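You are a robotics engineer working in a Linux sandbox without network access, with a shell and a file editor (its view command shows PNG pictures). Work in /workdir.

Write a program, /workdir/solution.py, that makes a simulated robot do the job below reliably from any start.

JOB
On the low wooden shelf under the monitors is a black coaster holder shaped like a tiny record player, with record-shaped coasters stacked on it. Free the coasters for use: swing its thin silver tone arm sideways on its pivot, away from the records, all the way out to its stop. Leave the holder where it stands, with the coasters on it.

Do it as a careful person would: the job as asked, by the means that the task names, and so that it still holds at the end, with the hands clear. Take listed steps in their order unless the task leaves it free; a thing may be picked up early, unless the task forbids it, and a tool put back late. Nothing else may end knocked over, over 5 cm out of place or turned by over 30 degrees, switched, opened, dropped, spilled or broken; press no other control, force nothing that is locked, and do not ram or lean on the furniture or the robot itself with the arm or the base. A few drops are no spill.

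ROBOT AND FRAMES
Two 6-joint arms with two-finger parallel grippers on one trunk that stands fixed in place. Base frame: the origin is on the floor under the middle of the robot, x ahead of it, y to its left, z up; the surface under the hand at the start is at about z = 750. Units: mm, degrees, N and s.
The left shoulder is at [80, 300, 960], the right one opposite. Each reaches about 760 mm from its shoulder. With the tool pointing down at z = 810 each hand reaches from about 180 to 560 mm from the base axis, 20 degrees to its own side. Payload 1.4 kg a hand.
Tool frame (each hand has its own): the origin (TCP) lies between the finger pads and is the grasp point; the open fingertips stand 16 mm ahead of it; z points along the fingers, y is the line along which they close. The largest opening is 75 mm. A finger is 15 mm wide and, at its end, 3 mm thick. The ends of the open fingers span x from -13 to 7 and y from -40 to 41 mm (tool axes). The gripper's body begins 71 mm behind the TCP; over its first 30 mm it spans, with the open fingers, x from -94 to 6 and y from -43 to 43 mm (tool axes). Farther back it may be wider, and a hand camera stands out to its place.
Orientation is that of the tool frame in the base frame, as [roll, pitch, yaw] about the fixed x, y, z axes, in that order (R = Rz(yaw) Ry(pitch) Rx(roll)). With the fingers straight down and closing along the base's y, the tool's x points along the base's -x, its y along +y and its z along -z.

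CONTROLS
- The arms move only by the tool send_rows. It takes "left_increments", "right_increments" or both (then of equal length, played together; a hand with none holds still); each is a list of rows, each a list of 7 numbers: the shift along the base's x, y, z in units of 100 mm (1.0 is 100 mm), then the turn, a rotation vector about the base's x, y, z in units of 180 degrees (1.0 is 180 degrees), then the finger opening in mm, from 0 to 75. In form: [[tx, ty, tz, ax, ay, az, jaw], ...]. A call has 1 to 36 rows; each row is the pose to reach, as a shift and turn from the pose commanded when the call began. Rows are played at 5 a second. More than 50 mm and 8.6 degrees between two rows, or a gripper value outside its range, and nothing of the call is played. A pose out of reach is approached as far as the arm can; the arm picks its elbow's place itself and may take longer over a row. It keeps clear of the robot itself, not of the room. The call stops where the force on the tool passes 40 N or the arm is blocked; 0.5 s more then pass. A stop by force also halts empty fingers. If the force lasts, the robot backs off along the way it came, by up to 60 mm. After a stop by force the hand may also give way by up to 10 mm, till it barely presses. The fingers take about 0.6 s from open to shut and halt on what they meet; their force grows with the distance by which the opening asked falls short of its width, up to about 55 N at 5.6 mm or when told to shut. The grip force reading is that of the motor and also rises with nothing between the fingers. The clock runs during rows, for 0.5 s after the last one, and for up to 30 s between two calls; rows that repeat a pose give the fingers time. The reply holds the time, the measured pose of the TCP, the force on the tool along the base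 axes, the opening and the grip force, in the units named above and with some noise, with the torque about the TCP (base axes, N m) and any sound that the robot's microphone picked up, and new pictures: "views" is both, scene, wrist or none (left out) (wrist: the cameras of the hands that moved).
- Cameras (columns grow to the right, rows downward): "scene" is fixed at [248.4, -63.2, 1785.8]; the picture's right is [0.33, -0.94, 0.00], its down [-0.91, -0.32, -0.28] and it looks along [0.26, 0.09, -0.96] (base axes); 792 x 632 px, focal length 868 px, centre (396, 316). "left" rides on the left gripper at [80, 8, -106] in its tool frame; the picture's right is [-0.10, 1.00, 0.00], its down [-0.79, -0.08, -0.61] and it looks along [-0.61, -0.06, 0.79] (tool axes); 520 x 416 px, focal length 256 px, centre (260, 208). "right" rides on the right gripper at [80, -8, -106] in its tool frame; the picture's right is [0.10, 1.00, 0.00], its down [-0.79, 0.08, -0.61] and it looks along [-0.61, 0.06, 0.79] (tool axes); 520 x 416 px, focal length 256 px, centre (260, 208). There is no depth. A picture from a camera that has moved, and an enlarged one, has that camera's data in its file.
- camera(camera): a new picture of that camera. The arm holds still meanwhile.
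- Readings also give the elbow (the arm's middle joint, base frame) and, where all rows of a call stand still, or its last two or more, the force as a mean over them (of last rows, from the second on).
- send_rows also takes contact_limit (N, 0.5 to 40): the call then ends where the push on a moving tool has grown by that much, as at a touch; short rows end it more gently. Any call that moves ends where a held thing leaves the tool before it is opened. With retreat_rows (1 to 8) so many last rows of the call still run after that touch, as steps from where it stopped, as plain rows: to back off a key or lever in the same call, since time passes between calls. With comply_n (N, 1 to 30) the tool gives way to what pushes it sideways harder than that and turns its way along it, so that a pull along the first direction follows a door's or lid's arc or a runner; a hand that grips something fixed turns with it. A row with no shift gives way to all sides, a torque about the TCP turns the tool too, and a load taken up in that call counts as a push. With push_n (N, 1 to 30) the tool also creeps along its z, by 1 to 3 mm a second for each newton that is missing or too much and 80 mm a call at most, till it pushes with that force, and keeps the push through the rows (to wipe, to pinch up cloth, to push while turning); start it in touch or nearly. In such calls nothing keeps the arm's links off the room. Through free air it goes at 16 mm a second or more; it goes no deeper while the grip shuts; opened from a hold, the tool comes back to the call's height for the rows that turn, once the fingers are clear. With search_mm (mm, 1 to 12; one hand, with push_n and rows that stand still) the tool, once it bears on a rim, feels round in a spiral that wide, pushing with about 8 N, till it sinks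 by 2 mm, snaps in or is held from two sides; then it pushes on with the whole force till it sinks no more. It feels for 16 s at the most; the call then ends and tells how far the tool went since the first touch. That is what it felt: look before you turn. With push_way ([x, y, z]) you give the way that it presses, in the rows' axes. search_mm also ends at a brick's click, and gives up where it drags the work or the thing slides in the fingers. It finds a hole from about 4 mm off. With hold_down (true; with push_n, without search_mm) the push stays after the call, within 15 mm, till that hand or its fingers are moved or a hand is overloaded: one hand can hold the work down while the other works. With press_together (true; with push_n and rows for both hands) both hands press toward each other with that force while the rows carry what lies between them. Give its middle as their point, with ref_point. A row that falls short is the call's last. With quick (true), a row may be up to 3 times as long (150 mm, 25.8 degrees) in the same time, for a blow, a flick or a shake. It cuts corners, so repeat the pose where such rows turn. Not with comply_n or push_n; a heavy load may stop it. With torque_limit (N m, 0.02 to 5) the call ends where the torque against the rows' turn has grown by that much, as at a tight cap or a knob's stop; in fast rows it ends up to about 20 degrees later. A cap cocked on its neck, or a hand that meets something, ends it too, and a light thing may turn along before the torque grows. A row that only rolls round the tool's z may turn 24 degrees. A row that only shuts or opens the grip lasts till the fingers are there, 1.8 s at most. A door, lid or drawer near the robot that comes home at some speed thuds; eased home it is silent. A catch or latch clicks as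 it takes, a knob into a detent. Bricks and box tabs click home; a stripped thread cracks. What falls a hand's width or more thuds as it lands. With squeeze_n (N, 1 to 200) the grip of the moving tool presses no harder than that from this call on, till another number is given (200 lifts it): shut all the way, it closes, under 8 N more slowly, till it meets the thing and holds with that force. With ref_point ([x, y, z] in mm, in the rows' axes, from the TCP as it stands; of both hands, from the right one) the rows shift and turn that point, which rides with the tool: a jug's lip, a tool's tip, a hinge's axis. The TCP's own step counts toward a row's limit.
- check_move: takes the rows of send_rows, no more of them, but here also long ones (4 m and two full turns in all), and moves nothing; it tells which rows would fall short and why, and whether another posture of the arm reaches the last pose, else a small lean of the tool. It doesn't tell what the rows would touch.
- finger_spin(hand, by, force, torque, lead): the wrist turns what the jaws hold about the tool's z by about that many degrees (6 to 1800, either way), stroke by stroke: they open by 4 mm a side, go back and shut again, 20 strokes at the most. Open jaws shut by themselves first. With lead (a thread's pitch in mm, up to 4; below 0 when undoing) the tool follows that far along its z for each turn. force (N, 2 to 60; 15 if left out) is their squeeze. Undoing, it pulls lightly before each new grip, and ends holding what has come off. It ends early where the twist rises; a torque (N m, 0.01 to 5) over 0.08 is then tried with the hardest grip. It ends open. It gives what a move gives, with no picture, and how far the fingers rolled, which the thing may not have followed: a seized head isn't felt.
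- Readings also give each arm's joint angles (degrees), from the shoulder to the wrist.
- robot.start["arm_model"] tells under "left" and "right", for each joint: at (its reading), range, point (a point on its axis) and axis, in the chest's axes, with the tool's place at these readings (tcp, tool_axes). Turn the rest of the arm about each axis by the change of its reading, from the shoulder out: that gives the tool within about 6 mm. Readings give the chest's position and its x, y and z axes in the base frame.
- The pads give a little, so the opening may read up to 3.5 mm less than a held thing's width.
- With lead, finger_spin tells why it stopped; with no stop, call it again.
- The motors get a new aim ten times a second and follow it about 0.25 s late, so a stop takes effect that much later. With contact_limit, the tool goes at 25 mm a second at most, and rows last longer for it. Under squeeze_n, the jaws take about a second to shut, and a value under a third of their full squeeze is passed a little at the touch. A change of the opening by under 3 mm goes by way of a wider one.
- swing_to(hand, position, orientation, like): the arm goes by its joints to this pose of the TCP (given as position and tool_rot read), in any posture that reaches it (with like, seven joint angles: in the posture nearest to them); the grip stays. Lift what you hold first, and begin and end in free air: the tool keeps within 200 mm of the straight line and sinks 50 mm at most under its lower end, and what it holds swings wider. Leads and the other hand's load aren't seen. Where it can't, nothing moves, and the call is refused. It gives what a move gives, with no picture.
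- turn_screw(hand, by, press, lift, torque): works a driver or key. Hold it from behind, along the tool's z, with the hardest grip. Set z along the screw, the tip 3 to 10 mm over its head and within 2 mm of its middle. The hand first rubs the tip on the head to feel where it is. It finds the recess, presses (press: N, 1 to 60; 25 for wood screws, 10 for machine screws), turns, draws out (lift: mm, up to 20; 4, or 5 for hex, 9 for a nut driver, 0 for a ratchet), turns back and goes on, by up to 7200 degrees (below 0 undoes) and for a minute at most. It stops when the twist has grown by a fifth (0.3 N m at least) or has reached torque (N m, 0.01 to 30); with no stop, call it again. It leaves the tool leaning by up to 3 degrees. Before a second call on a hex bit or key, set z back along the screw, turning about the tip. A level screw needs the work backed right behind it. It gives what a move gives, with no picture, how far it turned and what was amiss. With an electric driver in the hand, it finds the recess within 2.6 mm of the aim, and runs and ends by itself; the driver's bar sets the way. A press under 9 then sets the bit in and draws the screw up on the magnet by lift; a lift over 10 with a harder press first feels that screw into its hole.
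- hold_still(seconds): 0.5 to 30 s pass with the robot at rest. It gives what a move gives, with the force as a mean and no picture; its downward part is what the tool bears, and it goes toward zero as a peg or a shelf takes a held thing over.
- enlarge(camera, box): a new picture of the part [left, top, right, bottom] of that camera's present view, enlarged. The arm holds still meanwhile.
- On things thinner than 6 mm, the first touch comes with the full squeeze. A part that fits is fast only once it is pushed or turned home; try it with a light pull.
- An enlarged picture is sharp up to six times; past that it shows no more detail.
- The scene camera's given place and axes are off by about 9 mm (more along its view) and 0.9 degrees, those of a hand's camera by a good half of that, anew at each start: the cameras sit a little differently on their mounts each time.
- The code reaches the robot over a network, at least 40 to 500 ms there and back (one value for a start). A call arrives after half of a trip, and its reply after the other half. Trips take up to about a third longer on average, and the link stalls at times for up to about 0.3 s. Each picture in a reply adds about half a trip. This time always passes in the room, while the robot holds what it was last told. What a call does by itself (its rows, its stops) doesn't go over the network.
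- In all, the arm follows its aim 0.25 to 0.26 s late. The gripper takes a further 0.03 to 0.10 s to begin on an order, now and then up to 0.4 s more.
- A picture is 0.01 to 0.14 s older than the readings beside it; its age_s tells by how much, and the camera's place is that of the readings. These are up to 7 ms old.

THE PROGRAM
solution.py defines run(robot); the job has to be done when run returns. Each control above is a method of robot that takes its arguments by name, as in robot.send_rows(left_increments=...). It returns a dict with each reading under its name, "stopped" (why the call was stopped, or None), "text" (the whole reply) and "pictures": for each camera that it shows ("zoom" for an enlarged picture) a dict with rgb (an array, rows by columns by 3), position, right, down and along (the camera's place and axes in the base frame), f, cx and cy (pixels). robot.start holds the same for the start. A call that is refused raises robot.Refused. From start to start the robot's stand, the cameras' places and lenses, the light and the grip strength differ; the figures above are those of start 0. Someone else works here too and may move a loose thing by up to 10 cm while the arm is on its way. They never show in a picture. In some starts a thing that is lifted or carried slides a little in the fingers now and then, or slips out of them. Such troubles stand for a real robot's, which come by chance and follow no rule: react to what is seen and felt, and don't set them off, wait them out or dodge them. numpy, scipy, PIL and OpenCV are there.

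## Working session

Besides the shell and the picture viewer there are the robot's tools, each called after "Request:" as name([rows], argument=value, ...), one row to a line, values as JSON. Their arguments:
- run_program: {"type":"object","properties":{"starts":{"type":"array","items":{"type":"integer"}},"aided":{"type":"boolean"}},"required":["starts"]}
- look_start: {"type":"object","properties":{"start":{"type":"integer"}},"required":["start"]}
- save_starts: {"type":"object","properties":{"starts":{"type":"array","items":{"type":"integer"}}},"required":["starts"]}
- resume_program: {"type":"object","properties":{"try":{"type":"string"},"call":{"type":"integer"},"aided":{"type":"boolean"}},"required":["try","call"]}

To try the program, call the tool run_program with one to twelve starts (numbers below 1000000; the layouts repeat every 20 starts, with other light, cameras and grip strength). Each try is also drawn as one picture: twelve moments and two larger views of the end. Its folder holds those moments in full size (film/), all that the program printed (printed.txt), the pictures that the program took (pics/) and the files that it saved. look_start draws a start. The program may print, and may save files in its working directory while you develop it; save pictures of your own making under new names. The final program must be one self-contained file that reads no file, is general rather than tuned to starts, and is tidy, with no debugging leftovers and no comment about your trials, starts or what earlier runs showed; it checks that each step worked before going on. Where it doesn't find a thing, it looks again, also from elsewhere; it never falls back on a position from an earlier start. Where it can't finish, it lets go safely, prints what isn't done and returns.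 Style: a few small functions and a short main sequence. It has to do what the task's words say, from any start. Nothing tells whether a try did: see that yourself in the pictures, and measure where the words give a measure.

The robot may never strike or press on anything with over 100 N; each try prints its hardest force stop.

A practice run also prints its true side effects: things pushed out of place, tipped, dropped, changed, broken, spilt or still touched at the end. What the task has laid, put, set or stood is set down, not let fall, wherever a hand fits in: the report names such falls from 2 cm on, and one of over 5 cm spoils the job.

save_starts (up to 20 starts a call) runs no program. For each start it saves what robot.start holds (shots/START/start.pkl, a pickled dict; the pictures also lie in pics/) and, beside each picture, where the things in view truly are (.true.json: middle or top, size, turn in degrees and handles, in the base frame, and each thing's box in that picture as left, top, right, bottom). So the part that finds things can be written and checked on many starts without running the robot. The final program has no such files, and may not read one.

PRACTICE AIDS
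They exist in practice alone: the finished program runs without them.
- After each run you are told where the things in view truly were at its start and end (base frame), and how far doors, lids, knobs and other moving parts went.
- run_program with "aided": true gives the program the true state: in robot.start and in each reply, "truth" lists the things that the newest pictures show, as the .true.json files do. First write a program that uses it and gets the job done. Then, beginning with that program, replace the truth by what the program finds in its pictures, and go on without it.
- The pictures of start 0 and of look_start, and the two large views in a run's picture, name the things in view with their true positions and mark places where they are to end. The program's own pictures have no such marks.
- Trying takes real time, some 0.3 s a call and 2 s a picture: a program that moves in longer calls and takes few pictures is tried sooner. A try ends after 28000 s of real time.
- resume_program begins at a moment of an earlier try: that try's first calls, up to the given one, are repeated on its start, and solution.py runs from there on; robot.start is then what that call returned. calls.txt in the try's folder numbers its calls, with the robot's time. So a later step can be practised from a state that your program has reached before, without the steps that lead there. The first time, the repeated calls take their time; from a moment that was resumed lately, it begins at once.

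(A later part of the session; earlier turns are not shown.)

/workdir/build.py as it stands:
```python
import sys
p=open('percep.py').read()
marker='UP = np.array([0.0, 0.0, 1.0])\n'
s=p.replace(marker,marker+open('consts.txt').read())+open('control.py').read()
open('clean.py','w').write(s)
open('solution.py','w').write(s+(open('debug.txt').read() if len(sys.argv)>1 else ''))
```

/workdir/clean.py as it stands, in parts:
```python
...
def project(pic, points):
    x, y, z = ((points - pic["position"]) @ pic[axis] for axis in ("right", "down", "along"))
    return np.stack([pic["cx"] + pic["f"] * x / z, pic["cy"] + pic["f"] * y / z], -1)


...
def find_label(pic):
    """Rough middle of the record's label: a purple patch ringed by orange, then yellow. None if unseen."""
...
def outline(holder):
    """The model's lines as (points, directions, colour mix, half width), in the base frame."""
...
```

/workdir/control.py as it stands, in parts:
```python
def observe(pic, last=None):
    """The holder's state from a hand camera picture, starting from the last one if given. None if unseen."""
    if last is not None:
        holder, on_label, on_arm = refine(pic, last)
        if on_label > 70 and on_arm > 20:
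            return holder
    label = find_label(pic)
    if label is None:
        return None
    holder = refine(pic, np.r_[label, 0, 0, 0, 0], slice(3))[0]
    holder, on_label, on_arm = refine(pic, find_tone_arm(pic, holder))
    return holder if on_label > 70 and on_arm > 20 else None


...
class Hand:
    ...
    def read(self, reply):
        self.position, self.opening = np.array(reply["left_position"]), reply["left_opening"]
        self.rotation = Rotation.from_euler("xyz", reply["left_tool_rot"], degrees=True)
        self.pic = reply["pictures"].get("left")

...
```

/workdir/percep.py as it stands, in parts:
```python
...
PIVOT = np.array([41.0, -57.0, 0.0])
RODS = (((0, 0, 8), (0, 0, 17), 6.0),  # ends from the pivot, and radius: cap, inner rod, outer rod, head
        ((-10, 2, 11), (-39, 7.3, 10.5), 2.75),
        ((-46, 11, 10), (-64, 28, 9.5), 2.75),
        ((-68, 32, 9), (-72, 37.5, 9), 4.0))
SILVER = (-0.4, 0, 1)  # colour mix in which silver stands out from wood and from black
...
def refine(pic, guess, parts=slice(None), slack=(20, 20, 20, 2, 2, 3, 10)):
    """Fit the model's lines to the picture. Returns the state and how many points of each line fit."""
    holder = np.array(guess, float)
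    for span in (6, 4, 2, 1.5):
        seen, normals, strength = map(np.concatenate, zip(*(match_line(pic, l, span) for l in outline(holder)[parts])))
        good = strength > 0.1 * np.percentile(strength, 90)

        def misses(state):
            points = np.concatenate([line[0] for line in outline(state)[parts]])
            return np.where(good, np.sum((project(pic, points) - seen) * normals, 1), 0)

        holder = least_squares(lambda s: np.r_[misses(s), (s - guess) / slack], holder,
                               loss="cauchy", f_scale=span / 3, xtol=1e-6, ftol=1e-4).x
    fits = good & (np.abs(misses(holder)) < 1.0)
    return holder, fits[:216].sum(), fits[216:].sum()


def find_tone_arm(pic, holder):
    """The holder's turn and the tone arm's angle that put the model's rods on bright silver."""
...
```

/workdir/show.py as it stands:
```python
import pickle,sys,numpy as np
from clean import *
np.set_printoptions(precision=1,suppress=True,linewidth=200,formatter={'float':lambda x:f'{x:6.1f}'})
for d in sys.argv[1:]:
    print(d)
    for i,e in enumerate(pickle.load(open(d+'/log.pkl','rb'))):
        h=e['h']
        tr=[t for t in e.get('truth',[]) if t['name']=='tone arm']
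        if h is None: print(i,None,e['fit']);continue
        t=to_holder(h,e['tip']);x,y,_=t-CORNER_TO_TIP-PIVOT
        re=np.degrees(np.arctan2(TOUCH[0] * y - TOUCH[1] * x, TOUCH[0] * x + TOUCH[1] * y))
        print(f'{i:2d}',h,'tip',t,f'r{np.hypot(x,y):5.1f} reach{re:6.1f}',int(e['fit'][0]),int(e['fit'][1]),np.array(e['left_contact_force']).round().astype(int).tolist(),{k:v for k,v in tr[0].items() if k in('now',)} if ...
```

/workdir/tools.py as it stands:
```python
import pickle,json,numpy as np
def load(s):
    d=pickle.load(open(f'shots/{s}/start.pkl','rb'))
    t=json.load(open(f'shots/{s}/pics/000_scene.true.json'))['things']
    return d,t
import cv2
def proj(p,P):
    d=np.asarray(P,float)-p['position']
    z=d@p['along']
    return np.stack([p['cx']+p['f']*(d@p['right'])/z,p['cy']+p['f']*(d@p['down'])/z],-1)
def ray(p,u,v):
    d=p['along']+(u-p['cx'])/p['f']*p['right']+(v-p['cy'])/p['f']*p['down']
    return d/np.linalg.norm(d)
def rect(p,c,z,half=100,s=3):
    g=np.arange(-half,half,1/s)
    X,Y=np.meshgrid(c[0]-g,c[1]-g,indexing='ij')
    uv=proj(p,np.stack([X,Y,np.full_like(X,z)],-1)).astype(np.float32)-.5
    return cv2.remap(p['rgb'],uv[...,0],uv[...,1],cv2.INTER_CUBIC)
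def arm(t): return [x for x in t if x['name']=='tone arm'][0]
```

View /workdir/runs/006_start0/film.png

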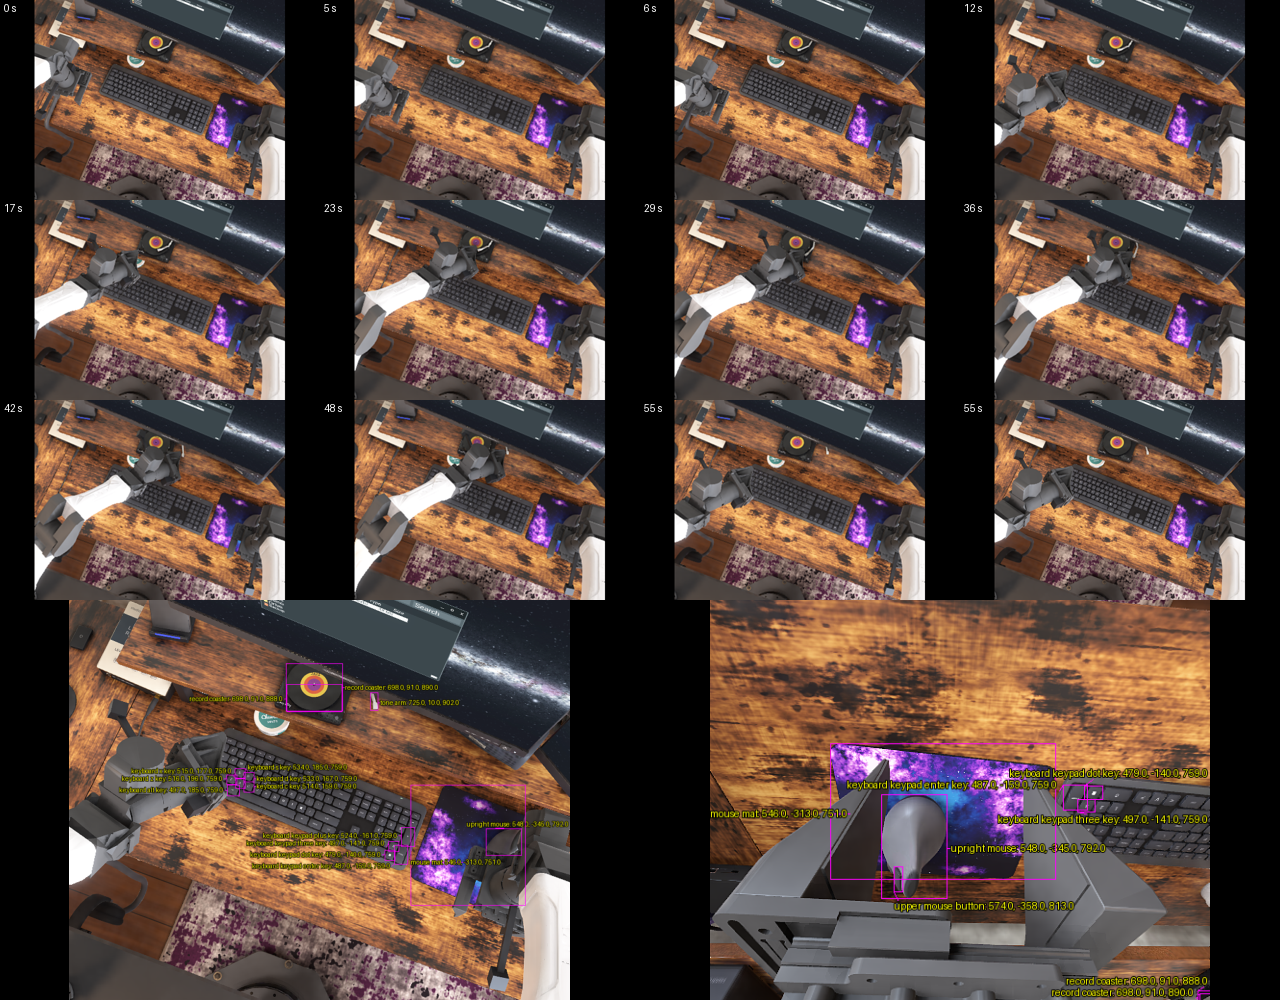

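```bash
cd /workdir && cat > ov.py <<'E'
import pickle,sys,numpy as np
from clean import *
L=pickle.load(open(sys.argv[1]+'/log.pkl','rb'));idx=list(map(int,sys.argv[2:]))
ims=[]
for i in idx:
    e=L[i];pic=e['pic'];s=2
    im=cv2.resize(pic['rgb'],None,fx=s,fy=s,interpolation=cv2.INTER_CUBIC)
    h=e['h'] if e['h'] is not None else e['last']
    if h is not None:
      for l in outline(h):
        for u,v in project(pic,l[0])[::2]*s:
            if abs(u)<1e4 and abs(v)<1e4: cv2.circle(im,(int(u),int(v)),1,(0,255,0),-1)
    u,v=project(pic,e['tip'])*s;cv2.circle(im,(int(u),int(v)),2,(255,0,0),-1)
    im=np.rot90(im,-1)
    im=cv2.resize(np.ascontiguousarray(im[150:800]),None,fx=.75,fy=.75,interpolation=cv2.INTER_AREA)
    cv2.putText(im,str(i),(5,20),0,.7,(0,255,255),2);ims.append(im)
while len(ims)%3:ims.append(0*ims[0])
cv2.imwrite('m.png',np.vstack([np.hstack(ims[i:i+3]) for i in range(0,len(ims),3)])[...,::-1])
E
python3 ov.py runs/006_start0 0 6 10 15 20 23
```

```text
(no output)
```

View /workdir/m.png

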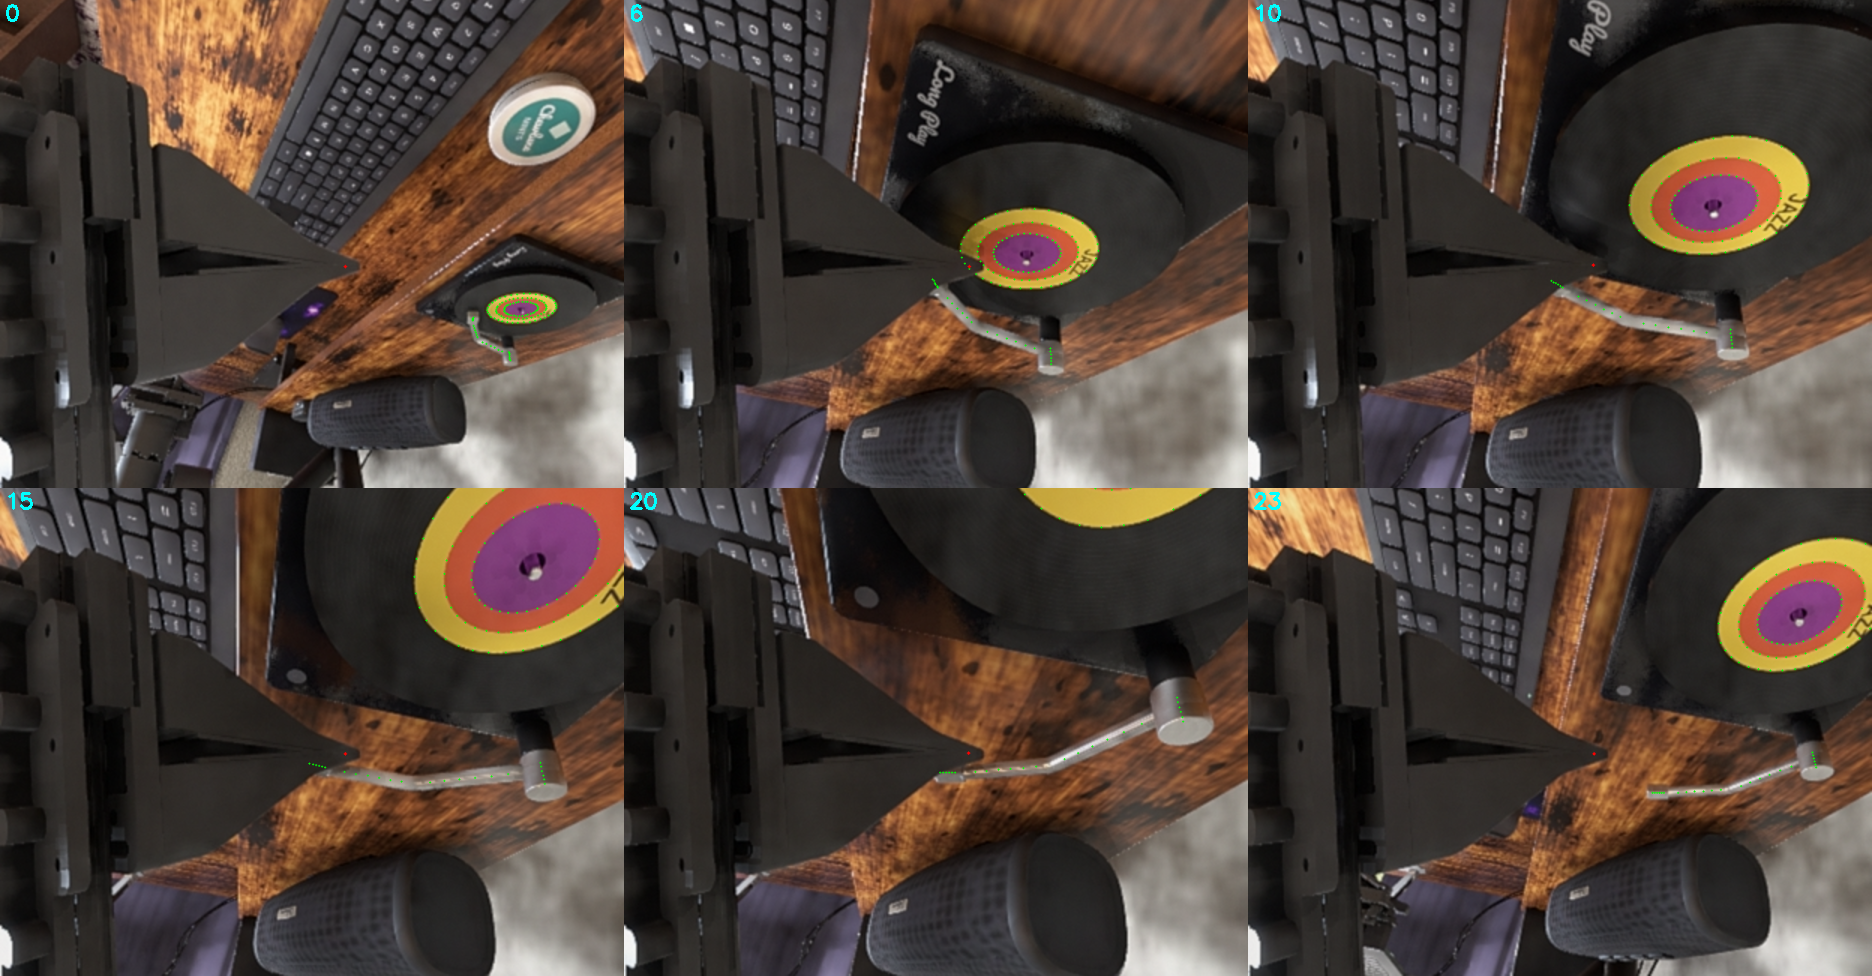

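```bash
cd /workdir && python3 - <<'E'
import re
p=open('percep.py').read()
p=p.replace('''RODS = (((0, 0, 8), (0, 0, 17), 6.0),  # ends from the pivot, and radius: cap, inner rod, outer rod, head
        ((-10, 2, 11), (-39, 7.3, 10.5), 2.75),
        ((-46, 11, 10), (-64, 28, 9.5), 2.75),
        ((-68, 32, 9), (-72, 37.5, 9), 4.0))''','''RODS = (((0, 0, 8), (0, 0, 17), 6.0),  # ends from the pivot, and radius: cap, inner rod, outer rod
        ((-10, 2, 11), (-39, 7.3, 10.5), 2.75),
        ((-46, 11, 10), (-58, 22.3, 9.7), 2.75))''')
p=p.replace('''    """Fit the model's lines to the picture. Returns the state and how many points of each line fit."""''','''    """Fit the model's lines to the picture. Returns the state and whether label and tone arm both fit."""''')
p=p.replace('''    fits = good & (np.abs(misses(holder)) < 1.0)
    return holder, fits[:216].sum(), fits[216:].sum()''','''    fits = good & (np.abs(misses(holder)) < 1.0)
    in_view = np.all((seen > 0) & (seen < pic["rgb"].shape[1::-1]), 1)
    return holder, fits[:216].sum(), fits[216:].sum(), in_view[:216].sum()''')
open('percep.py','w').write(p)
c=open('control.py').read()
c=c.replace('''        holder, on_label, on_arm = refine(pic, last)
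        if on_label > 70 and on_arm > 20:''','''        holder, on_label, on_arm, in_view = refine(pic, last, slack=(1, 1, 1, 0.5, 0.5, 1, 10))
        if on_label >= 0.65 * in_view and on_arm > 18:''')
c=c.replace('''    holder, on_label, on_arm = refine(pic, find_tone_arm(pic, holder))
    return holder if on_label > 70 and on_arm > 20 else None''','''    holder, on_label, on_arm, in_view = refine(pic, find_tone_arm(pic, holder))
    return holder if on_label >= 0.65 * in_view and on_arm > 18 else None''')
open('control.py','w').write(c)
E
python3 build.py d; python3 - <<'E'
from tools import *
for s in range(20):
    d,t=load(s);print(s,arm(t)['pivot'],end='; ')
E
```

```text
0 [738.0, 37.0, 897.0]; 1 [688.0, -13.0, 897.0]; 2 [738.0, -13.0, 897.0]; 3 [738.0, 37.0, 897.0]; 4 [688.0, -13.0, 897.0]; 5 [738.0, -13.0, 897.0]; 6 [738.0, 37.0, 897.0]; 7 [688.0, -13.0, 897.0]; 8 [738.0, -13.0, 897.0]; 9 [738.0, 37.0, 897.0]; 10 [688.0, -13.0, 897.0]; 11 [738.0, -13.0, 897.0]; 12 [688.0, -13.0, 897.0]; 13 [738.0, -13.0, 897.0]; 14 [738.0, -13.0, 897.0]; 15 [738.0, -13.0, 897.0]; 16 [738.0, -13.0, 897.0]; 17 [738.0, -13.0, 897.0]; 18 [738.0, -13.0, 897.0]; 19 [738.0, -13.0, 897.0]; 
```

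Request:
run_program(starts=[8,12,14], aided=true)

```text
start 8: the program ran to its end; ended at 59 s after 36 calls; force stops 0; side effects: none; picture: runs/007_start8/film.png
truly, at the start (base frame, mm): tone arm middle [710.0, -3.0, 902.0], turned to 0.0 degrees (shut 0.0, open 75.0); cord sleeve middle [416.0, 349.0, 758.0], turned -87.0 degrees; headphone lead middle [503.0, 353.0, 758.0]; keyboard keypad dot key middle [479.0, -190.0, 759.0], slid to -0.0 (shut 0.0, open 2.0); keyboard control key middle [500.0, 184.0, 759.0], slid to -0.0 (shut 0.0, open 2.0); keyboard keypad plus key middle [524.0, -211.0, 759.0], slid to -0.0 (shut 0.0, open 2.0); keyboard keypad zero key middle [480.0, -163.0, 759.0], slid to -0.0 (shut 0.0, open 2.0); upright mouse middle [548.0, -395.0, 792.0], turned -102.0 degrees; mouse mat middle [546.0, -363.0, 751.0], turned -94.0 degrees; keyboard shift key middle [518.0, 176.0, 759.0], slid to -0.0 (shut 0.0, open 2.0); keyboard function key middle [498.0, 158.0, 759.0], slid to -0.0 (shut 0.0, open 2.0); upper mouse button middle [574.0, -408.0, 813.0], slid to -0.0 (shut 0.0, open 1.0); keyboard keypad minus key middle [552.0, -213.0, 759.0], slid to -0.0 (shut 0.0, open 2.0); keyboard keypad one key middle [499.0, -154.0, 759.0], slid to -0.0 (shut 0.0, open 2.0); keyboard caps lock key middle [537.0, 179.0, 759.0], slid to -0.0 (shut 0.0, open 2.0); keyboard alt key middle [497.0, 135.0, 759.0], slid to -0.0 (shut 0.0, open 2.0)
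truly, at the end (base frame, mm): tone arm middle [725.0, -41.0, 902.0], turned to 75.0 degrees (shut 0.0, open 75.0); keyboard keypad dot key middle [479.0, -190.0, 759.0], slid to -0.0 (shut 0.0, open 2.0); keyboard keypad plus key middle [524.0, -211.0, 759.0], slid to -0.0 (shut 0.0, open 2.0); keyboard keypad zero key middle [480.0, -163.0, 759.0], slid to -0.0 (shut 0.0, open 2.0); mouse mat middle [546.0, -363.0, 751.0], turned -94.0 degrees; upright mouse middle [548.0, -395.0, 792.0], turned -102.0 degrees; upper mouse button middle [574.0, -408.0, 813.0], slid to -0.0 (shut 0.0, open 1.0); keyboard keypad minus key middle [552.0, -213.0, 759.0], slid to -0.0 (shut 0.0, open 2.0); keyboard keypad one key middle [499.0, -154.0, 759.0], slid to -0.0 (shut 0.0, open 2.0); keyboard x key middle [515.0, 127.0, 759.0], slid to -0.0 (shut 0.0, open 2.0); record coaster middle [698.0, 39.0, 890.0], turned -78.0 degrees; keyboard alt key middle [497.0, 135.0, 759.0], slid to -0.0 (shut 0.0, open 2.0); keyboard c key middle [514.0, 109.0, 759.0], slid to -0.0 (shut 0.0, open 2.0); keyboard z key middle [516.0, 146.0, 759.0], slid to -0.0 (shut 0.0, open 2.0); record coaster middle [698.0, 40.0, 888.0], turned -118.0 degrees; keyboard d key middle [533.0, 117.0, 759.0], slid to -0.0 (shut 0.0, open 2.0)
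truly, parts that move: tone arm turns from 0 (shut) to 75 (open) degrees: 0 at the start, 0 to 75 on the way, 75 at the end; keyboard keypad dot key slides from 0 (shut) to 2 (open) mm: -0 at the start, -0 to -0 on the way, -0 at the end; keyboard control key slides from 0 (shut) to 2 (open) mm: -0 at the start, -0 to -0 on the way, -0 at the end; keyboard keypad plus key slides from 0 (shut) to 2 (open) mm: -0 at the start, -0 to -0 on the way, -0 at the end; keyboard keypad zero key slides from 0 (shut) to 2 (open) mm: -0 at the start, -0 to -0 on the way, -0 at the end; keyboard shift key slides from 0 (shut) to 2 (open) mm: -0 at the start, -0 to -0 on the way, -0 at the end; keyboard function key slides from 0 (shut) to 2 (open) mm: -0 at the start, -0 to -0 on the way, -0 at the end; upper mouse button slides from 0 (shut) to 1 (open) mm: -0 at the start, -0 to -0 on the way, -0 at the end
tip [ 5.6 -4.7  9. ]
[694.1  39.8 917.8  -2.5  -4.1   1.7  73.1]
[695.2  38.3 928.2  -2.   -4.3   2.1  73.5]

start 12: the program ran to its end; ended at 51 s after 36 calls; force stops 0; side effects: none; picture: runs/007_start12/film.png
truly, at the start (base frame, mm): tone arm middle [660.0, -3.0, 902.0], turned to 0.0 degrees (shut 0.0, open 75.0); cord sleeve middle [366.0, 349.0, 758.0], turned -87.0 degrees; headphone lead middle [453.0, 353.0, 758.0]; keyboard keypad enter key middle [437.0, -209.0, 759.0], slid to -0.0 (shut 0.0, open 2.0); keyboard keypad dot key middle [429.0, -190.0, 759.0], slid to -0.0 (shut 0.0, open 2.0); keyboard keypad plus key middle [474.0, -211.0, 759.0], slid to -0.0 (shut 0.0, open 2.0); keyboard keypad three key middle [447.0, -191.0, 759.0], slid to -0.0 (shut 0.0, open 2.0); upright mouse middle [498.0, -395.0, 792.0], turned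 -102.0 degrees; mouse mat middle [496.0, -363.0, 751.0], turned -94.0 degrees; keyboard control key middle [450.0, 184.0, 759.0], slid to -0.0 (shut 0.0, open 2.0); keyboard keypad six key middle [466.0, -192.0, 759.0], slid to -0.0 (shut 0.0, open 2.0); keyboard keypad two key middle [448.0, -173.0, 759.0], slid to -0.0 (shut 0.0, open 2.0); keyboard keypad nine key middle [484.0, -193.0, 759.0], slid to -0.0 (shut 0.0, open 2.0); keyboard shift key middle [468.0, 176.0, 759.0], slid to -0.0 (shut 0.0, open 2.0); keyboard keypad zero key middle [430.0, -163.0, 759.0], slid to -0.0 (shut 0.0, open 2.0); keyboard keypad five key middle [467.0, -174.0, 759.0], slid to -0.0 (shut 0.0, open 2.0)
truly, at the end (base frame, mm): tone arm middle [675.0, -39.0, 902.0], turned to 75.0 degrees (shut 0.0, open 75.0); keyboard keypad enter key middle [437.0, -209.0, 759.0], slid to -0.0 (shut 0.0, open 2.0); keyboard keypad dot key middle [429.0, -190.0, 759.0], slid to -0.0 (shut 0.0, open 2.0); keyboard keypad plus key middle [474.0, -211.0, 759.0], slid to -0.0 (shut 0.0, open 2.0); keyboard keypad three key middle [447.0, -191.0, 759.0], slid to -0.0 (shut 0.0, open 2.0); upright mouse middle [498.0, -395.0, 792.0], turned -102.0 degrees; mouse mat middle [496.0, -363.0, 751.0], turned -94.0 degrees; keyboard keypad six key middle [466.0, -192.0, 759.0], slid to -0.0 (shut 0.0, open 2.0); keyboard keypad two key middle [448.0, -173.0, 759.0], slid to -0.0 (shut 0.0, open 2.0); keyboard keypad nine key middle [484.0, -193.0, 759.0], slid to -0.0 (shut 0.0, open 2.0); keyboard keypad zero key middle [430.0, -163.0, 759.0], slid to -0.0 (shut 0.0, open 2.0); keyboard keypad five key middle [467.0, -174.0, 759.0], slid to -0.0 (shut 0.0, open 2.0); keyboard play key middle [518.0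, -214.0, 759.0], slid to -0.0 (shut 0.0, open 2.0); keyboard keypad eight key middle [485.0, -175.0, 759.0], slid to -0.0 (shut 0.0, open 2.0); keyboard keypad one key middle [449.0, -154.0, 759.0], slid to -0.0 (shut 0.0, open 2.0); keyboard keypad four key middle [468.0, -155.0, 759.0], slid to -0.0 (shut 0.0, open 2.0)
truly, parts that move: tone arm turns from 0 (shut) to 75 (open) degrees: 0 at the start, 0 to 75 on the way, 75 at the end; keyboard keypad enter key slides from 0 (shut) to 2 (open) mm: -0 at the start, -0 to -0 on the way, -0 at the end; keyboard keypad dot key slides from 0 (shut) to 2 (open) mm: -0 at the start, -0 to -0 on the way, -0 at the end; keyboard keypad plus key slides from 0 (shut) to 2 (open) mm: -0 at the start, -0 to -0 on the way, -0 at the end; keyboard keypad three key slides from 0 (shut) to 2 (open) mm: -0 at the start, -0 to -0 on the way, -0 at the end; keyboard control key slides from 0 (shut) to 2 (open) mm: -0 at the start, -0 to -0 on the way, -0 at the end; keyboard keypad six key slides from 0 (shut) to 2 (open) mm: -0 at the start, -0 to -0 on the way, -0 at the end; keyboard keypad two key slides from 0 (shut) to 2 (open) mm: -0 at the start, -0 to -0 on the way, -0 at the end
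tip [-1.5 -0.8 21.1]
[647.1  34.5 894.9  -1.5  -0.4   4.4  73. ]
[654.7  40.2 895.   -1.1  -0.4   4.6  74.3]

start 14: the program crashed; ended at 18 s after 13 calls; force stops 0; side effects: tone arm was not taken as far as it goes; picture: runs/007_start14/film.png
truly, at the start (base frame, mm): tone arm middle [710.0, -3.0, 902.0], turned to 0.0 degrees (shut 0.0, open 75.0); cord sleeve middle [416.0, 349.0, 758.0], turned -87.0 degrees; headphone lead middle [503.0, 353.0, 758.0]; keyboard keypad enter key middle [487.0, -209.0, 759.0], slid to -0.0 (shut 0.0, open 2.0); keyboard keypad dot key middle [479.0, -190.0, 759.0], slid to -0.0 (shut 0.0, open 2.0); keyboard keypad three key middle [497.0, -191.0, 759.0], slid to -0.0 (shut 0.0, open 2.0); keyboard control key middle [500.0, 184.0, 759.0], slid to -0.0 (shut 0.0, open 2.0); keyboard keypad plus key middle [524.0, -211.0, 759.0], slid to -0.0 (shut 0.0, open 2.0); keyboard keypad zero key middle [480.0, -163.0, 759.0], slid to -0.0 (shut 0.0, open 2.0); keyboard keypad two key middle [498.0, -173.0, 759.0], slid to -0.0 (shut 0.0, open 2.0); mouse mat middle [546.0, -363.0, 751.0], turned -94.0 degrees; upright mouse middle [548.0, -395.0, 792.0], turned -102.0 degrees; keyboard shift key middle [518.0, 176.0, 759.0], slid to -0.0 (shut 0.0, open 2.0); keyboard function key middle [498.0, 158.0, 759.0], slid to -0.0 (shut 0.0, open 2.0); keyboard keypad one key middle [499.0, -154.0, 759.0], slid to -0.0 (shut 0.0, open 2.0); keyboard keypad minus key middle [552.0, -213.0, 759.0], slid to -0.0 (shut 0.0, open 2.0)
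truly, at the end (base frame, mm): tone arm middle [710.0, -3.0, 902.0], turned to 0.0 degrees (shut 0.0, open 75.0); keyboard keypad enter key middle [487.0, -209.0, 759.0], slid to -0.0 (shut 0.0, open 2.0); keyboard keypad dot key middle [479.0, -190.0, 759.0], slid to -0.0 (shut 0.0, open 2.0); keyboard keypad three key middle [497.0, -191.0, 759.0], slid to -0.0 (shut 0.0, open 2.0); keyboard keypad plus key middle [524.0, -211.0, 759.0], slid to -0.0 (shut 0.0, open 2.0); keyboard keypad zero key middle [480.0, -163.0, 759.0], slid to -0.0 (shut 0.0, open 2.0); keyboard keypad six key middle [516.0, -192.0, 759.0], slid to -0.0 (shut 0.0, open 2.0); keyboard keypad two key middle [498.0, -173.0, 759.0], slid to -0.0 (shut 0.0, open 2.0); mouse mat middle [546.0, -363.0, 751.0], turned -94.0 degrees; upright mouse middle [548.0, -395.0, 792.0], turned -102.0 degrees; keyboard keypad five key middle [517.0, -174.0, 759.0], slid to -0.0 (shut 0.0, open 2.0); keyboard keypad nine key middle [534.0, -193.0, 759.0], slid to -0.0 (shut 0.0, open 2.0); keyboard keypad one key middle [499.0, -154.0, 759.0], slid to -0.0 (shut 0.0, open 2.0); keyboard keypad minus key middle [552.0, -213.0, 759.0], slid to -0.0 (shut 0.0, open 2.0); keyboard keypad eight key middle [535.0, -175.0, 759.0], slid to -0.0 (shut 0.0, open 2.0); keyboard keypad four key middle [518.0, -155.0, 759.0], slid to -0.0 (shut 0.0, open 2.0)
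truly, parts that move: tone arm turns from 0 (shut) to 75 (open) degrees: 0 at the start, 0 to 0 on the way, 0 at the end; keyboard keypad enter key slides from 0 (shut) to 2 (open) mm: -0 at the start, -0 to -0 on the way, -0 at the end; keyboard keypad dot key slides from 0 (shut) to 2 (open) mm: -0 at the start, -0 to -0 on the way, -0 at the end; keyboard keypad three key slides from 0 (shut) to 2 (open) mm: -0 at the start, -0 to -0 on the way, -0 at the end; keyboard control key slides from 0 (shut) to 2 (open) mm: -0 at the start, -0 to -0 on the way, -0 at the end; keyboard keypad plus key slides from 0 (shut) to 2 (open) mm: -0 at the start, -0 to -0 on the way, -0 at the end; keyboard keypad zero key slides from 0 (shut) to 2 (open) mm: -0 at the start, -0 to -0 on the way, -0 at the end; keyboard keypad two key slides from 0 (shut) to 2 (open) mm: -0 at the start, -0 to -0 on the way, -0 at the end
tip [10.   2.8  3.5]
Traceback (most recent call last):
  File "solution.py", line 334, in run
    _run(robot)
    ~~~~^^^^^^^
  File "solution.py", line 303, in run
    holder = find_holder(hand)
  File "solution.py", line 250, in find_holder
    raise Trouble("the coaster holder was not found")
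<run_path>.Trouble: the coaster holder was not found
```

```bash
cd /workdir && python3 show.py runs/007_start8 runs/007_start12 runs/007_start14; python3 ov.py runs/007_start14 0 1 2 3 4
```

```text
runs/007_start8
 0 [ 690.6   43.7  928.7   -1.4   -4.2   -0.7    0.2] tip [-187.9   94.6   50.1] r275.5 reach  -4.3 213 33 [-4, -1, 0] {'now': 0.0}
 1 [ 691.5   44.4  921.8   -1.4   -4.1   -0.8   -0.3] tip [-102.9   63.5   58.7] r188.0 reach -10.1 216 32 [-4, 1, -1] {'now': 0.0}
 2 [ 689.2   43.1  919.5   -1.4   -4.2   -0.9   -0.5] tip [ -69.0   46.3   35.0] r150.8 reach -12.9 216 32 [-8, 3, 0] {'now': 0.0}
 3 [ 687.8   43.4  917.6   -1.4   -4.3   -0.9   -0.6] tip [ -45.1   27.9   20.2] r120.7 reach -13.8 216 32 [-5, 3, 0] {'now': 0.0}
 4 [ 687.7   43.6  916.6   -1.5   -4.3   -0.9   -0.7] tip [ -34.5   16.0   12.7] r105.0 reach -12.8 216 31 [-4, 3, 1] {'now': 0.0}
 5 [ 687.6   43.6  915.5   -1.5   -4.2   -1.0   -0.8] tip [ -25.8    2.8   10.3] r 89.9 reach -10.0 211 31 [-5, 3, 0] {'now': 0.0}
 6 [ 687.5   43.7  915.1   -1.7   -4.3   -0.7   -0.8] tip [ -19.9   -3.7    6.1] r 81.2 reach  -8.9 204 30 [-5, 2, 0] {'now': 0.0}
 7 [ 687.8   43.6  914.8   -1.7   -4.3   -1.0    5.6] tip [ -16.9  -16.4    6.6] r 71.7 reach  -2.3 213 31 [-5, 2, 0] {'now': 6.3}
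 8 [ 687.9   43.3  915.2   -1.8   -4.3   -1.0   10.2] tip [ -19.5  -22.6    6.7] r 71.1 reach   3.1 215 31 [0, 1, 1] {'now': 11.0}
 9 [ 688.2   43.2  915.3   -1.8   -4.3   -0.8   14.1] tip [ -22.3  -28.0    6.3] r 71.7 reach   7.9 215 31 [1, 0, 0] {'now': 14.8}
10 [ 687.8   42.6  915.3   -1.8   -4.2   -0.5   18.7] tip [ -27.7  -34.3    3.0] r 74.9 reach  13.9 215 31 [-1, 1, 0] {'now': 20.1}
11 [ 688.3   42.7  915.1   -1.9   -4.2   -0.7   23.2] tip [ -28.5  -42.0    9.0] r 74.2 reach  19.9 215 31 [-6, 3, 1] {'now': 24.5}
12 [ 688.3   42.5  914.7   -1.9   -4.1   -0.6   28.1] tip [ -27.5  -49.3    8.7] r 72.6 reach  25.5 215 30 [-5, 3, 1] {'now': 29.4}
13 [ 688.2   42.1  914.5   -1.9   -4.1   -0.6   33.6] tip [ -25.8  -57.3    8.1] r 71.0 reach  31.9 211 29 [-6, 4, 1] {'now': 35.0}
14 [ 688.1   41.8  914.2   -1.9   -4.0   -0.9   39.7] tip [ -25.2  -64.6    7.1] r 71.3 reach  37.8 201 29 [-5, 4, -1] {'now': 41.0}
15 [ 688.4   42.1  913.8   -2.0   -3.9   -0.8   45.6] tip [ -25.8  -73.0    3.3] r 73.7 reach  44.1 176 28 [-6, 3, 0] {'now': 46.8}
16 [ 688.6   41.7  913.2   -2.0   -3.9   -1.0   50.8] tip [ -22.3  -78.7    6.9] r 72.2 reach  49.3 161 28 [-6, 4, 1] {'now': 51.9}
17 [ 689.0   41.6  912.7   -2.1   -3.7   -0.7   56.9] tip [ -20.1  -86.2    9.5] r 73.3 reach  55.4 128 29 [-6, 3, 0] {'now': 58.1}
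18 [ 688.9   41.7  912.4   -2.2   -3.6   -0.9   62.3] tip [ -15.2  -92.2    6.2] r 72.1 reach  61.4 111 27 [-6, 3, 1] {'now': 63.4}
19 [ 689.1   41.6  912.2   -2.2   -3.5   -0.8   67.8] tip [ -11.8  -98.3    7.9] r 73.0 reach  66.9 89 27 [-7, 5, 0] {'now': 69.1}
20 [ 689.6   41.5  911.7   -2.2   -3.4   -0.9   73.3] tip [  -6.3 -102.9    6.4] r 71.9 reach  72.5 66 31 [-7, 5, 1] {'now': 74.4}
21 [ 690.1   40.3  911.6   -2.2   -3.6   -0.4   74.2] tip [  -5.3 -103.7    7.0] r 71.8 reach  73.5 61 30 [-6, 4, 1] {'now': 75.0}
22 [ 690.4   38.9  911.5   -2.3   -3.5    0.4   74.1] tip [  -5.2 -103.8    6.9] r 71.8 reach  73.6 59 28 [-8, 4, 0] {'now': 75.0}
23 [ 690.3   38.7  911.4   -2.5   -3.6    0.7   73.7] tip [  -5.0 -104.2    6.9] r 71.9 reach  73.9 57 27 [-6, 5, 0] {'now': 75.0}
24 [ 691.0   36.9  911.3   -2.5   -3.6    1.4   73.9] tip [  -5.4 -104.1    6.9] r 72.1 reach  73.7 55 26 [-8, 4, 1] {'now': 75.0}
25 [ 694.1   39.8  917.8   -2.5   -4.1    1.7   73.1] tip [ -58.7  -41.5   39.7] r104.3 reach  21.9 178 26 [6, -3, 0] {'now': 75.0}
26 [ 695.2   38.3  928.2   -2.0   -4.3    2.1   73.5] tip [-173.0   89.3   87.5] r260.1 reach  -5.1 208 31 [4, -2, 0] {'now': 75.0}
runs/007_start12
 0 [ 654.6   43.1  894.7   -1.3   -0.4    2.6    0.0] tip [-195.3   92.3   70.8] r280.5 reach  -3.1 164 34 [-1, -1, 1] {'now': 0.0}
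 1 [ 651.9   40.6  894.8   -1.2   -0.4    2.6   -0.3] tip [-104.4   67.7   47.1] r191.8 reach -10.8 216 32 [-4, 2, 0] {'now': 0.0}
 2 [ 649.6   36.1  894.8   -1.1   -0.4    2.3   -0.7] tip [ -66.4   50.3   35.3] r151.6 reach -14.7 216 32 [-4, 2, 1] {'now': 0.0}
 3 [ 648.1   35.9  894.9   -1.1   -0.4    2.3   -0.9] tip [ -45.7   27.8   18.1] r121.1 reach -13.5 216 32 [-4, 2, 0] {'now': 0.0}
 4 [ 647.2   35.0  894.8   -1.0   -0.4    2.2   -0.8] tip [ -33.2   15.4   12.8] r103.6 reach -13.0 215 32 [-3, 2, 2] {'now': 0.0}
 5 [ 646.7   34.8  894.6   -1.0   -0.4    2.3   -0.8] tip [ -24.9    5.5    8.2] r 90.8 reach -11.7 210 31 [-4, 1, 1] {'now': 0.0}
 6 [ 646.2   34.2  894.4   -1.1   -0.4    2.2   -0.8] tip [ -19.6   -4.5    7.4] r 80.5 reach  -8.6 210 32 [-5, 2, 0] {'now': 0.0}
 7 [ 645.5   34.2  894.4   -1.1   -0.4    2.3    4.9] tip [ -16.6  -15.8    6.6] r 71.7 reach  -2.8 215 32 [-4, 3, 0] {'now': 5.7}
 8 [ 645.2   33.9  894.4   -1.1   -0.4    2.2    9.0] tip [ -19.7  -20.9    5.7] r 72.0 reach   1.9 215 32 [-4, 2, 1] {'now': 9.6}
 9 [ 644.7   34.0  894.2   -1.2   -0.4    2.3   14.6] tip [ -22.5  -29.1    7.2] r 71.4 reach   8.8 215 32 [-6, 3, 1] {'now': 15.3}
10 [ 644.3   33.8  894.1   -1.2   -0.4    2.3   19.0] tip [ -26.1  -34.7    6.8] r 73.2 reach  14.0 215 32 [-5, 3, 1] {'now': 19.7}
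11 [ 644.1   34.0  894.1   -1.3   -0.4    2.3   24.5] tip [ -27.0  -42.8    6.7] r 72.6 reach  20.3 215 32 [-4, 3, 0] {'now': 25.0}
12 [ 643.8   34.1  894.2   -1.3   -0.4    2.3   30.1] tip [ -27.7  -51.1    5.9] r 72.7 reach  26.9 215 32 [-5, 2, 0] {'now': 30.8}
13 [ 643.4   33.5  893.7   -1.2   -0.3    2.3   34.7] tip [ -26.4  -57.3    7.3] r 71.6 reach  31.8 215 33 [-4, 3, 0] {'now': 35.2}
14 [ 643.2   33.6  893.8   -1.1   -0.3    2.3   39.9] tip [ -26.2  -64.5    5.9] r 72.2 reach  37.5 215 36 [-9, 5, 1] {'now': 40.1}
15 [ 642.5   33.3  893.8   -1.2   -0.2    2.1   46.5] tip [ -23.9  -73.1    7.3] r 71.9 reach  44.6 214 32 [-4, 3, 1] {'now': 46.9}
16 [ 641.9   32.9  893.5   -1.3   -0.2    2.0   51.9] tip [ -20.5  -79.7    6.5] r 71.0 reach  50.6 214 31 [-4, 3, 1] {'now': 52.3}
17 [ 641.8   32.9  893.8   -1.3   -0.1    2.1   57.8] tip [ -18.6  -87.0    6.0] r 72.4 reach  56.4 199 34 [-4, 2, 1] {'now': 58.3}
18 [ 641.2   32.5  893.2   -1.3   -0.2    1.7   63.9] tip [ -13.8  -93.3    8.8] r 71.6 reach  62.7 171 28 [-7, 5, 1] {'now': 64.2}
19 [ 641.0   32.4  893.3   -1.4   -0.1    1.7   69.4] tip [ -10.0  -99.8    5.7] r 72.5 reach  68.7 137 29 [-10, 5, 1] {'now': 69.7}
20 [ 640.7   32.2  893.4   -1.5   -0.2    1.8   73.1] tip [  -4.1 -104.0    4.6] r 71.2 reach  74.4 120 26 [-5, 4, 0] {'now': 73.7}
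21 [ 640.7   32.1  893.5   -1.5   -0.3    1.9   73.5] tip [  -4.1 -104.9    4.9] r 71.8 reach  74.9 118 29 [-4, 1, 1] {'now': 74.2}
22 [ 640.5   32.0  893.5   -1.5   -0.2    1.9   73.6] tip [  -4.0 -105.0    4.9] r 71.8 reach  75.0 118 30 [-6, 4, 0] {'now': 74.4}
23 [ 641.2   30.8  893.5   -1.7   -0.2    2.6   74.5] tip [  -4.7 -104.9    5.5] r 72.2 reach  74.5 116 28 [-6, 4, 1] {'now': 75.0}
24 [ 642.1   29.2  893.6   -1.7   -0.2    4.2   73.6] tip [  -6.9 -105.3    8.2] r 74.1 reach  73.5 112 25 [-6, 4, 0] {'now': 75.0}
25 [ 647.1   34.5  894.9   -1.5   -0.4    4.4   73.0] tip [ -58.6  -42.1   47.9] r104.1 reach  22.2 215 25 [4, -2, -1] {'now': 75.0}
26 [ 654.7   40.2  895.0   -1.1   -0.4    4.6   74.3] tip [-181.9   91.7   92.5] r268.9 reach  -4.4 190 35 [3, -2, -1] {'now': 75.0}
runs/007_start14
0 None (np.int64(214), np.int64(0), np.int64(216))
1 None (np.int64(214), np.int64(0), np.int64(216))
2 None (np.int64(214), np.int64(0), np.int64(216))
3 None (np.int64(214), np.int64(0), np.int64(216))
4 None (np.int64(214), np.int64(0), np.int64(216))
```

View /workdir/m.png

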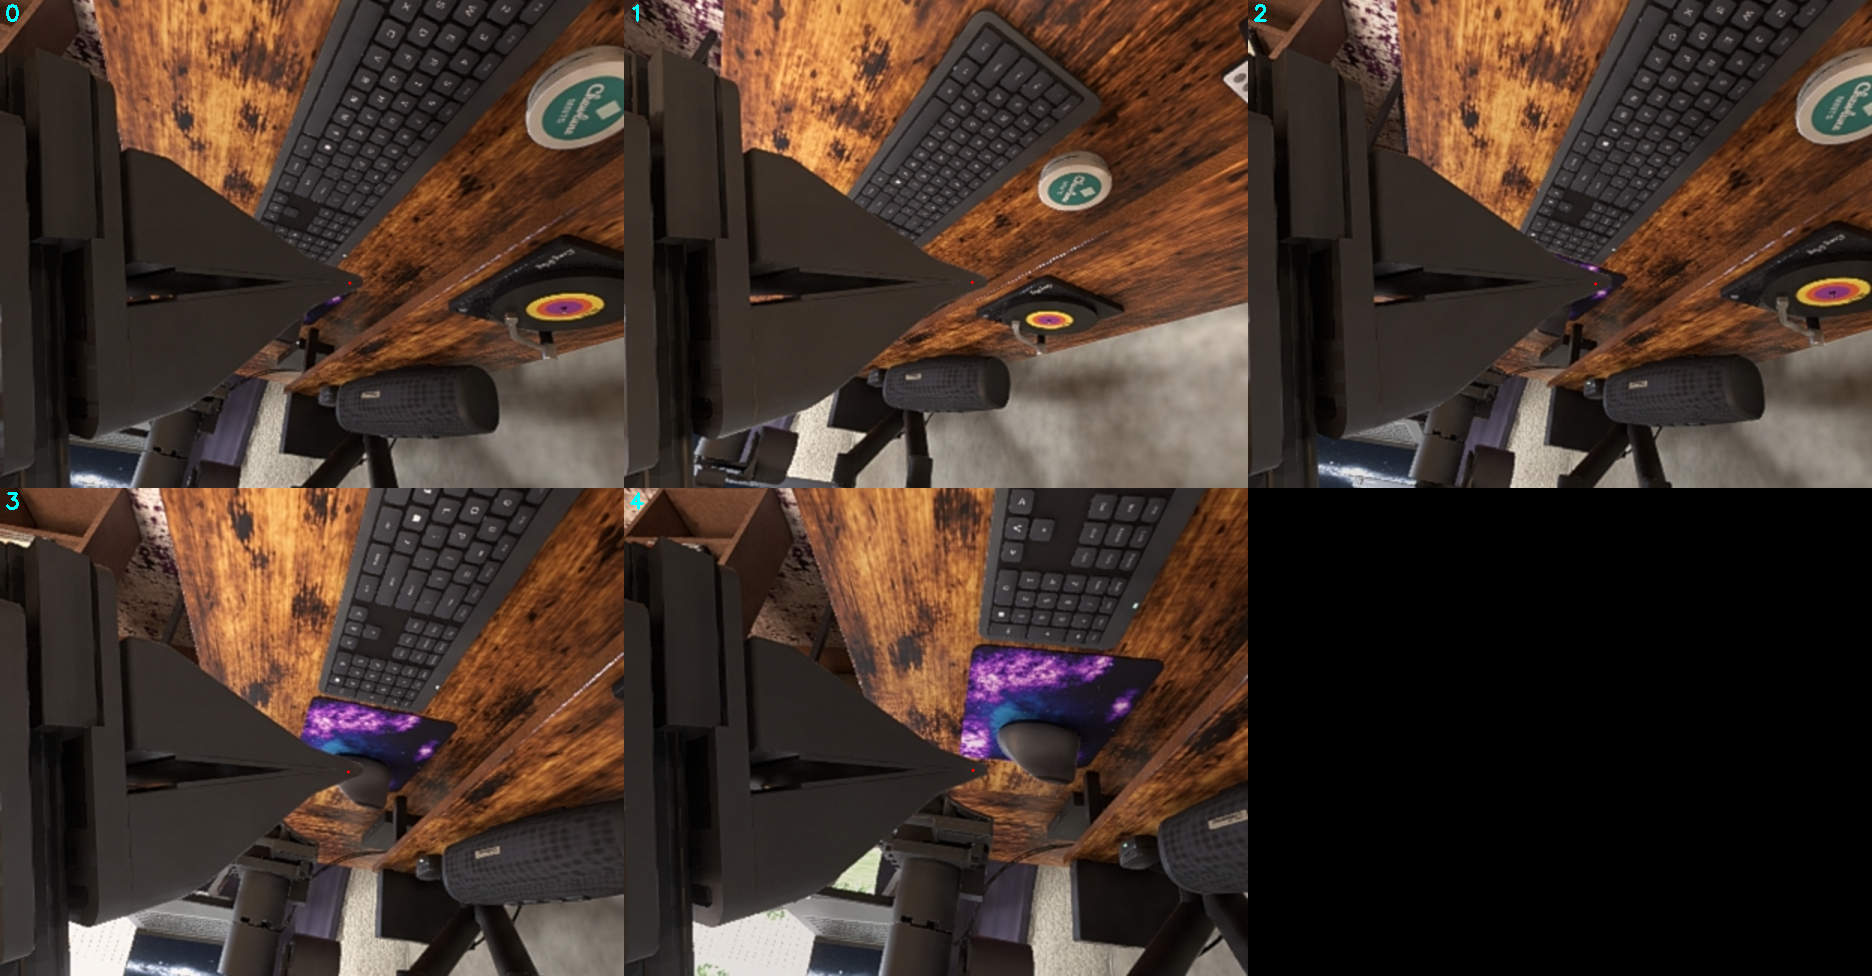

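```bash
cd /workdir && cat > col.py <<'E'
import pickle,numpy as np
from clean import *
rows=[]
for d,i in(('007_start14',0),('007_start14',2),('007_start8',0),('007_start12',0),('006_start0',0)):
    e=pickle.load(open(f'runs/{d}/log.pkl','rb'))[i];pic=e['pic']
    c=find_label(pic);u,v=project(pic,c).astype(int)
    im=np.pad(pic['rgb'],((100,100),(100,100),(0,0)))[v+100-60:v+100+70,u+100-50:u+100+70].astype(float)
    r,g,b=np.moveaxis(im,-1,0)
    s1=np.clip((b-.4*r)*4+60,0,255); s2=np.clip((b+10)/(r+10)*255,0,255);s3=np.clip(b*2,0,255)
    rows.append(np.vstack([im]+[np.dstack([x]*3) for x in(s1,s2,s3)]))
cv2.imwrite('m.png',cv2.resize(np.hstack(rows).astype(np.uint8)[...,::-1],None,fx=2.6,fy=2.6,interpolation=cv2.INTER_CUBIC))
E
python3 col.py
```

```text
Traceback (most recent call last):
  File "/workdir/col.py", line 6, in <module>
    c=find_label(pic);u,v=project(pic,c).astype(int)
                          ~~~~~~~^^^^^^^
  File "/workdir/clean.py", line 48, in project
    x, y, z = ((points - pic["position"]) @ pic[axis] for axis in ("right", "down", "along"))
    ^^^^^^^
  File "/workdir/clean.py", line 48, in <genexpr>
    x, y, z = ((points - pic["position"]) @ pic[axis] for axis in ("right", "down", "along"))
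                ~~~~~~~^~~~~~~~~~~~~~~~~
TypeError: unsupported operand type(s) for -: 'NoneType' and 'float'
```

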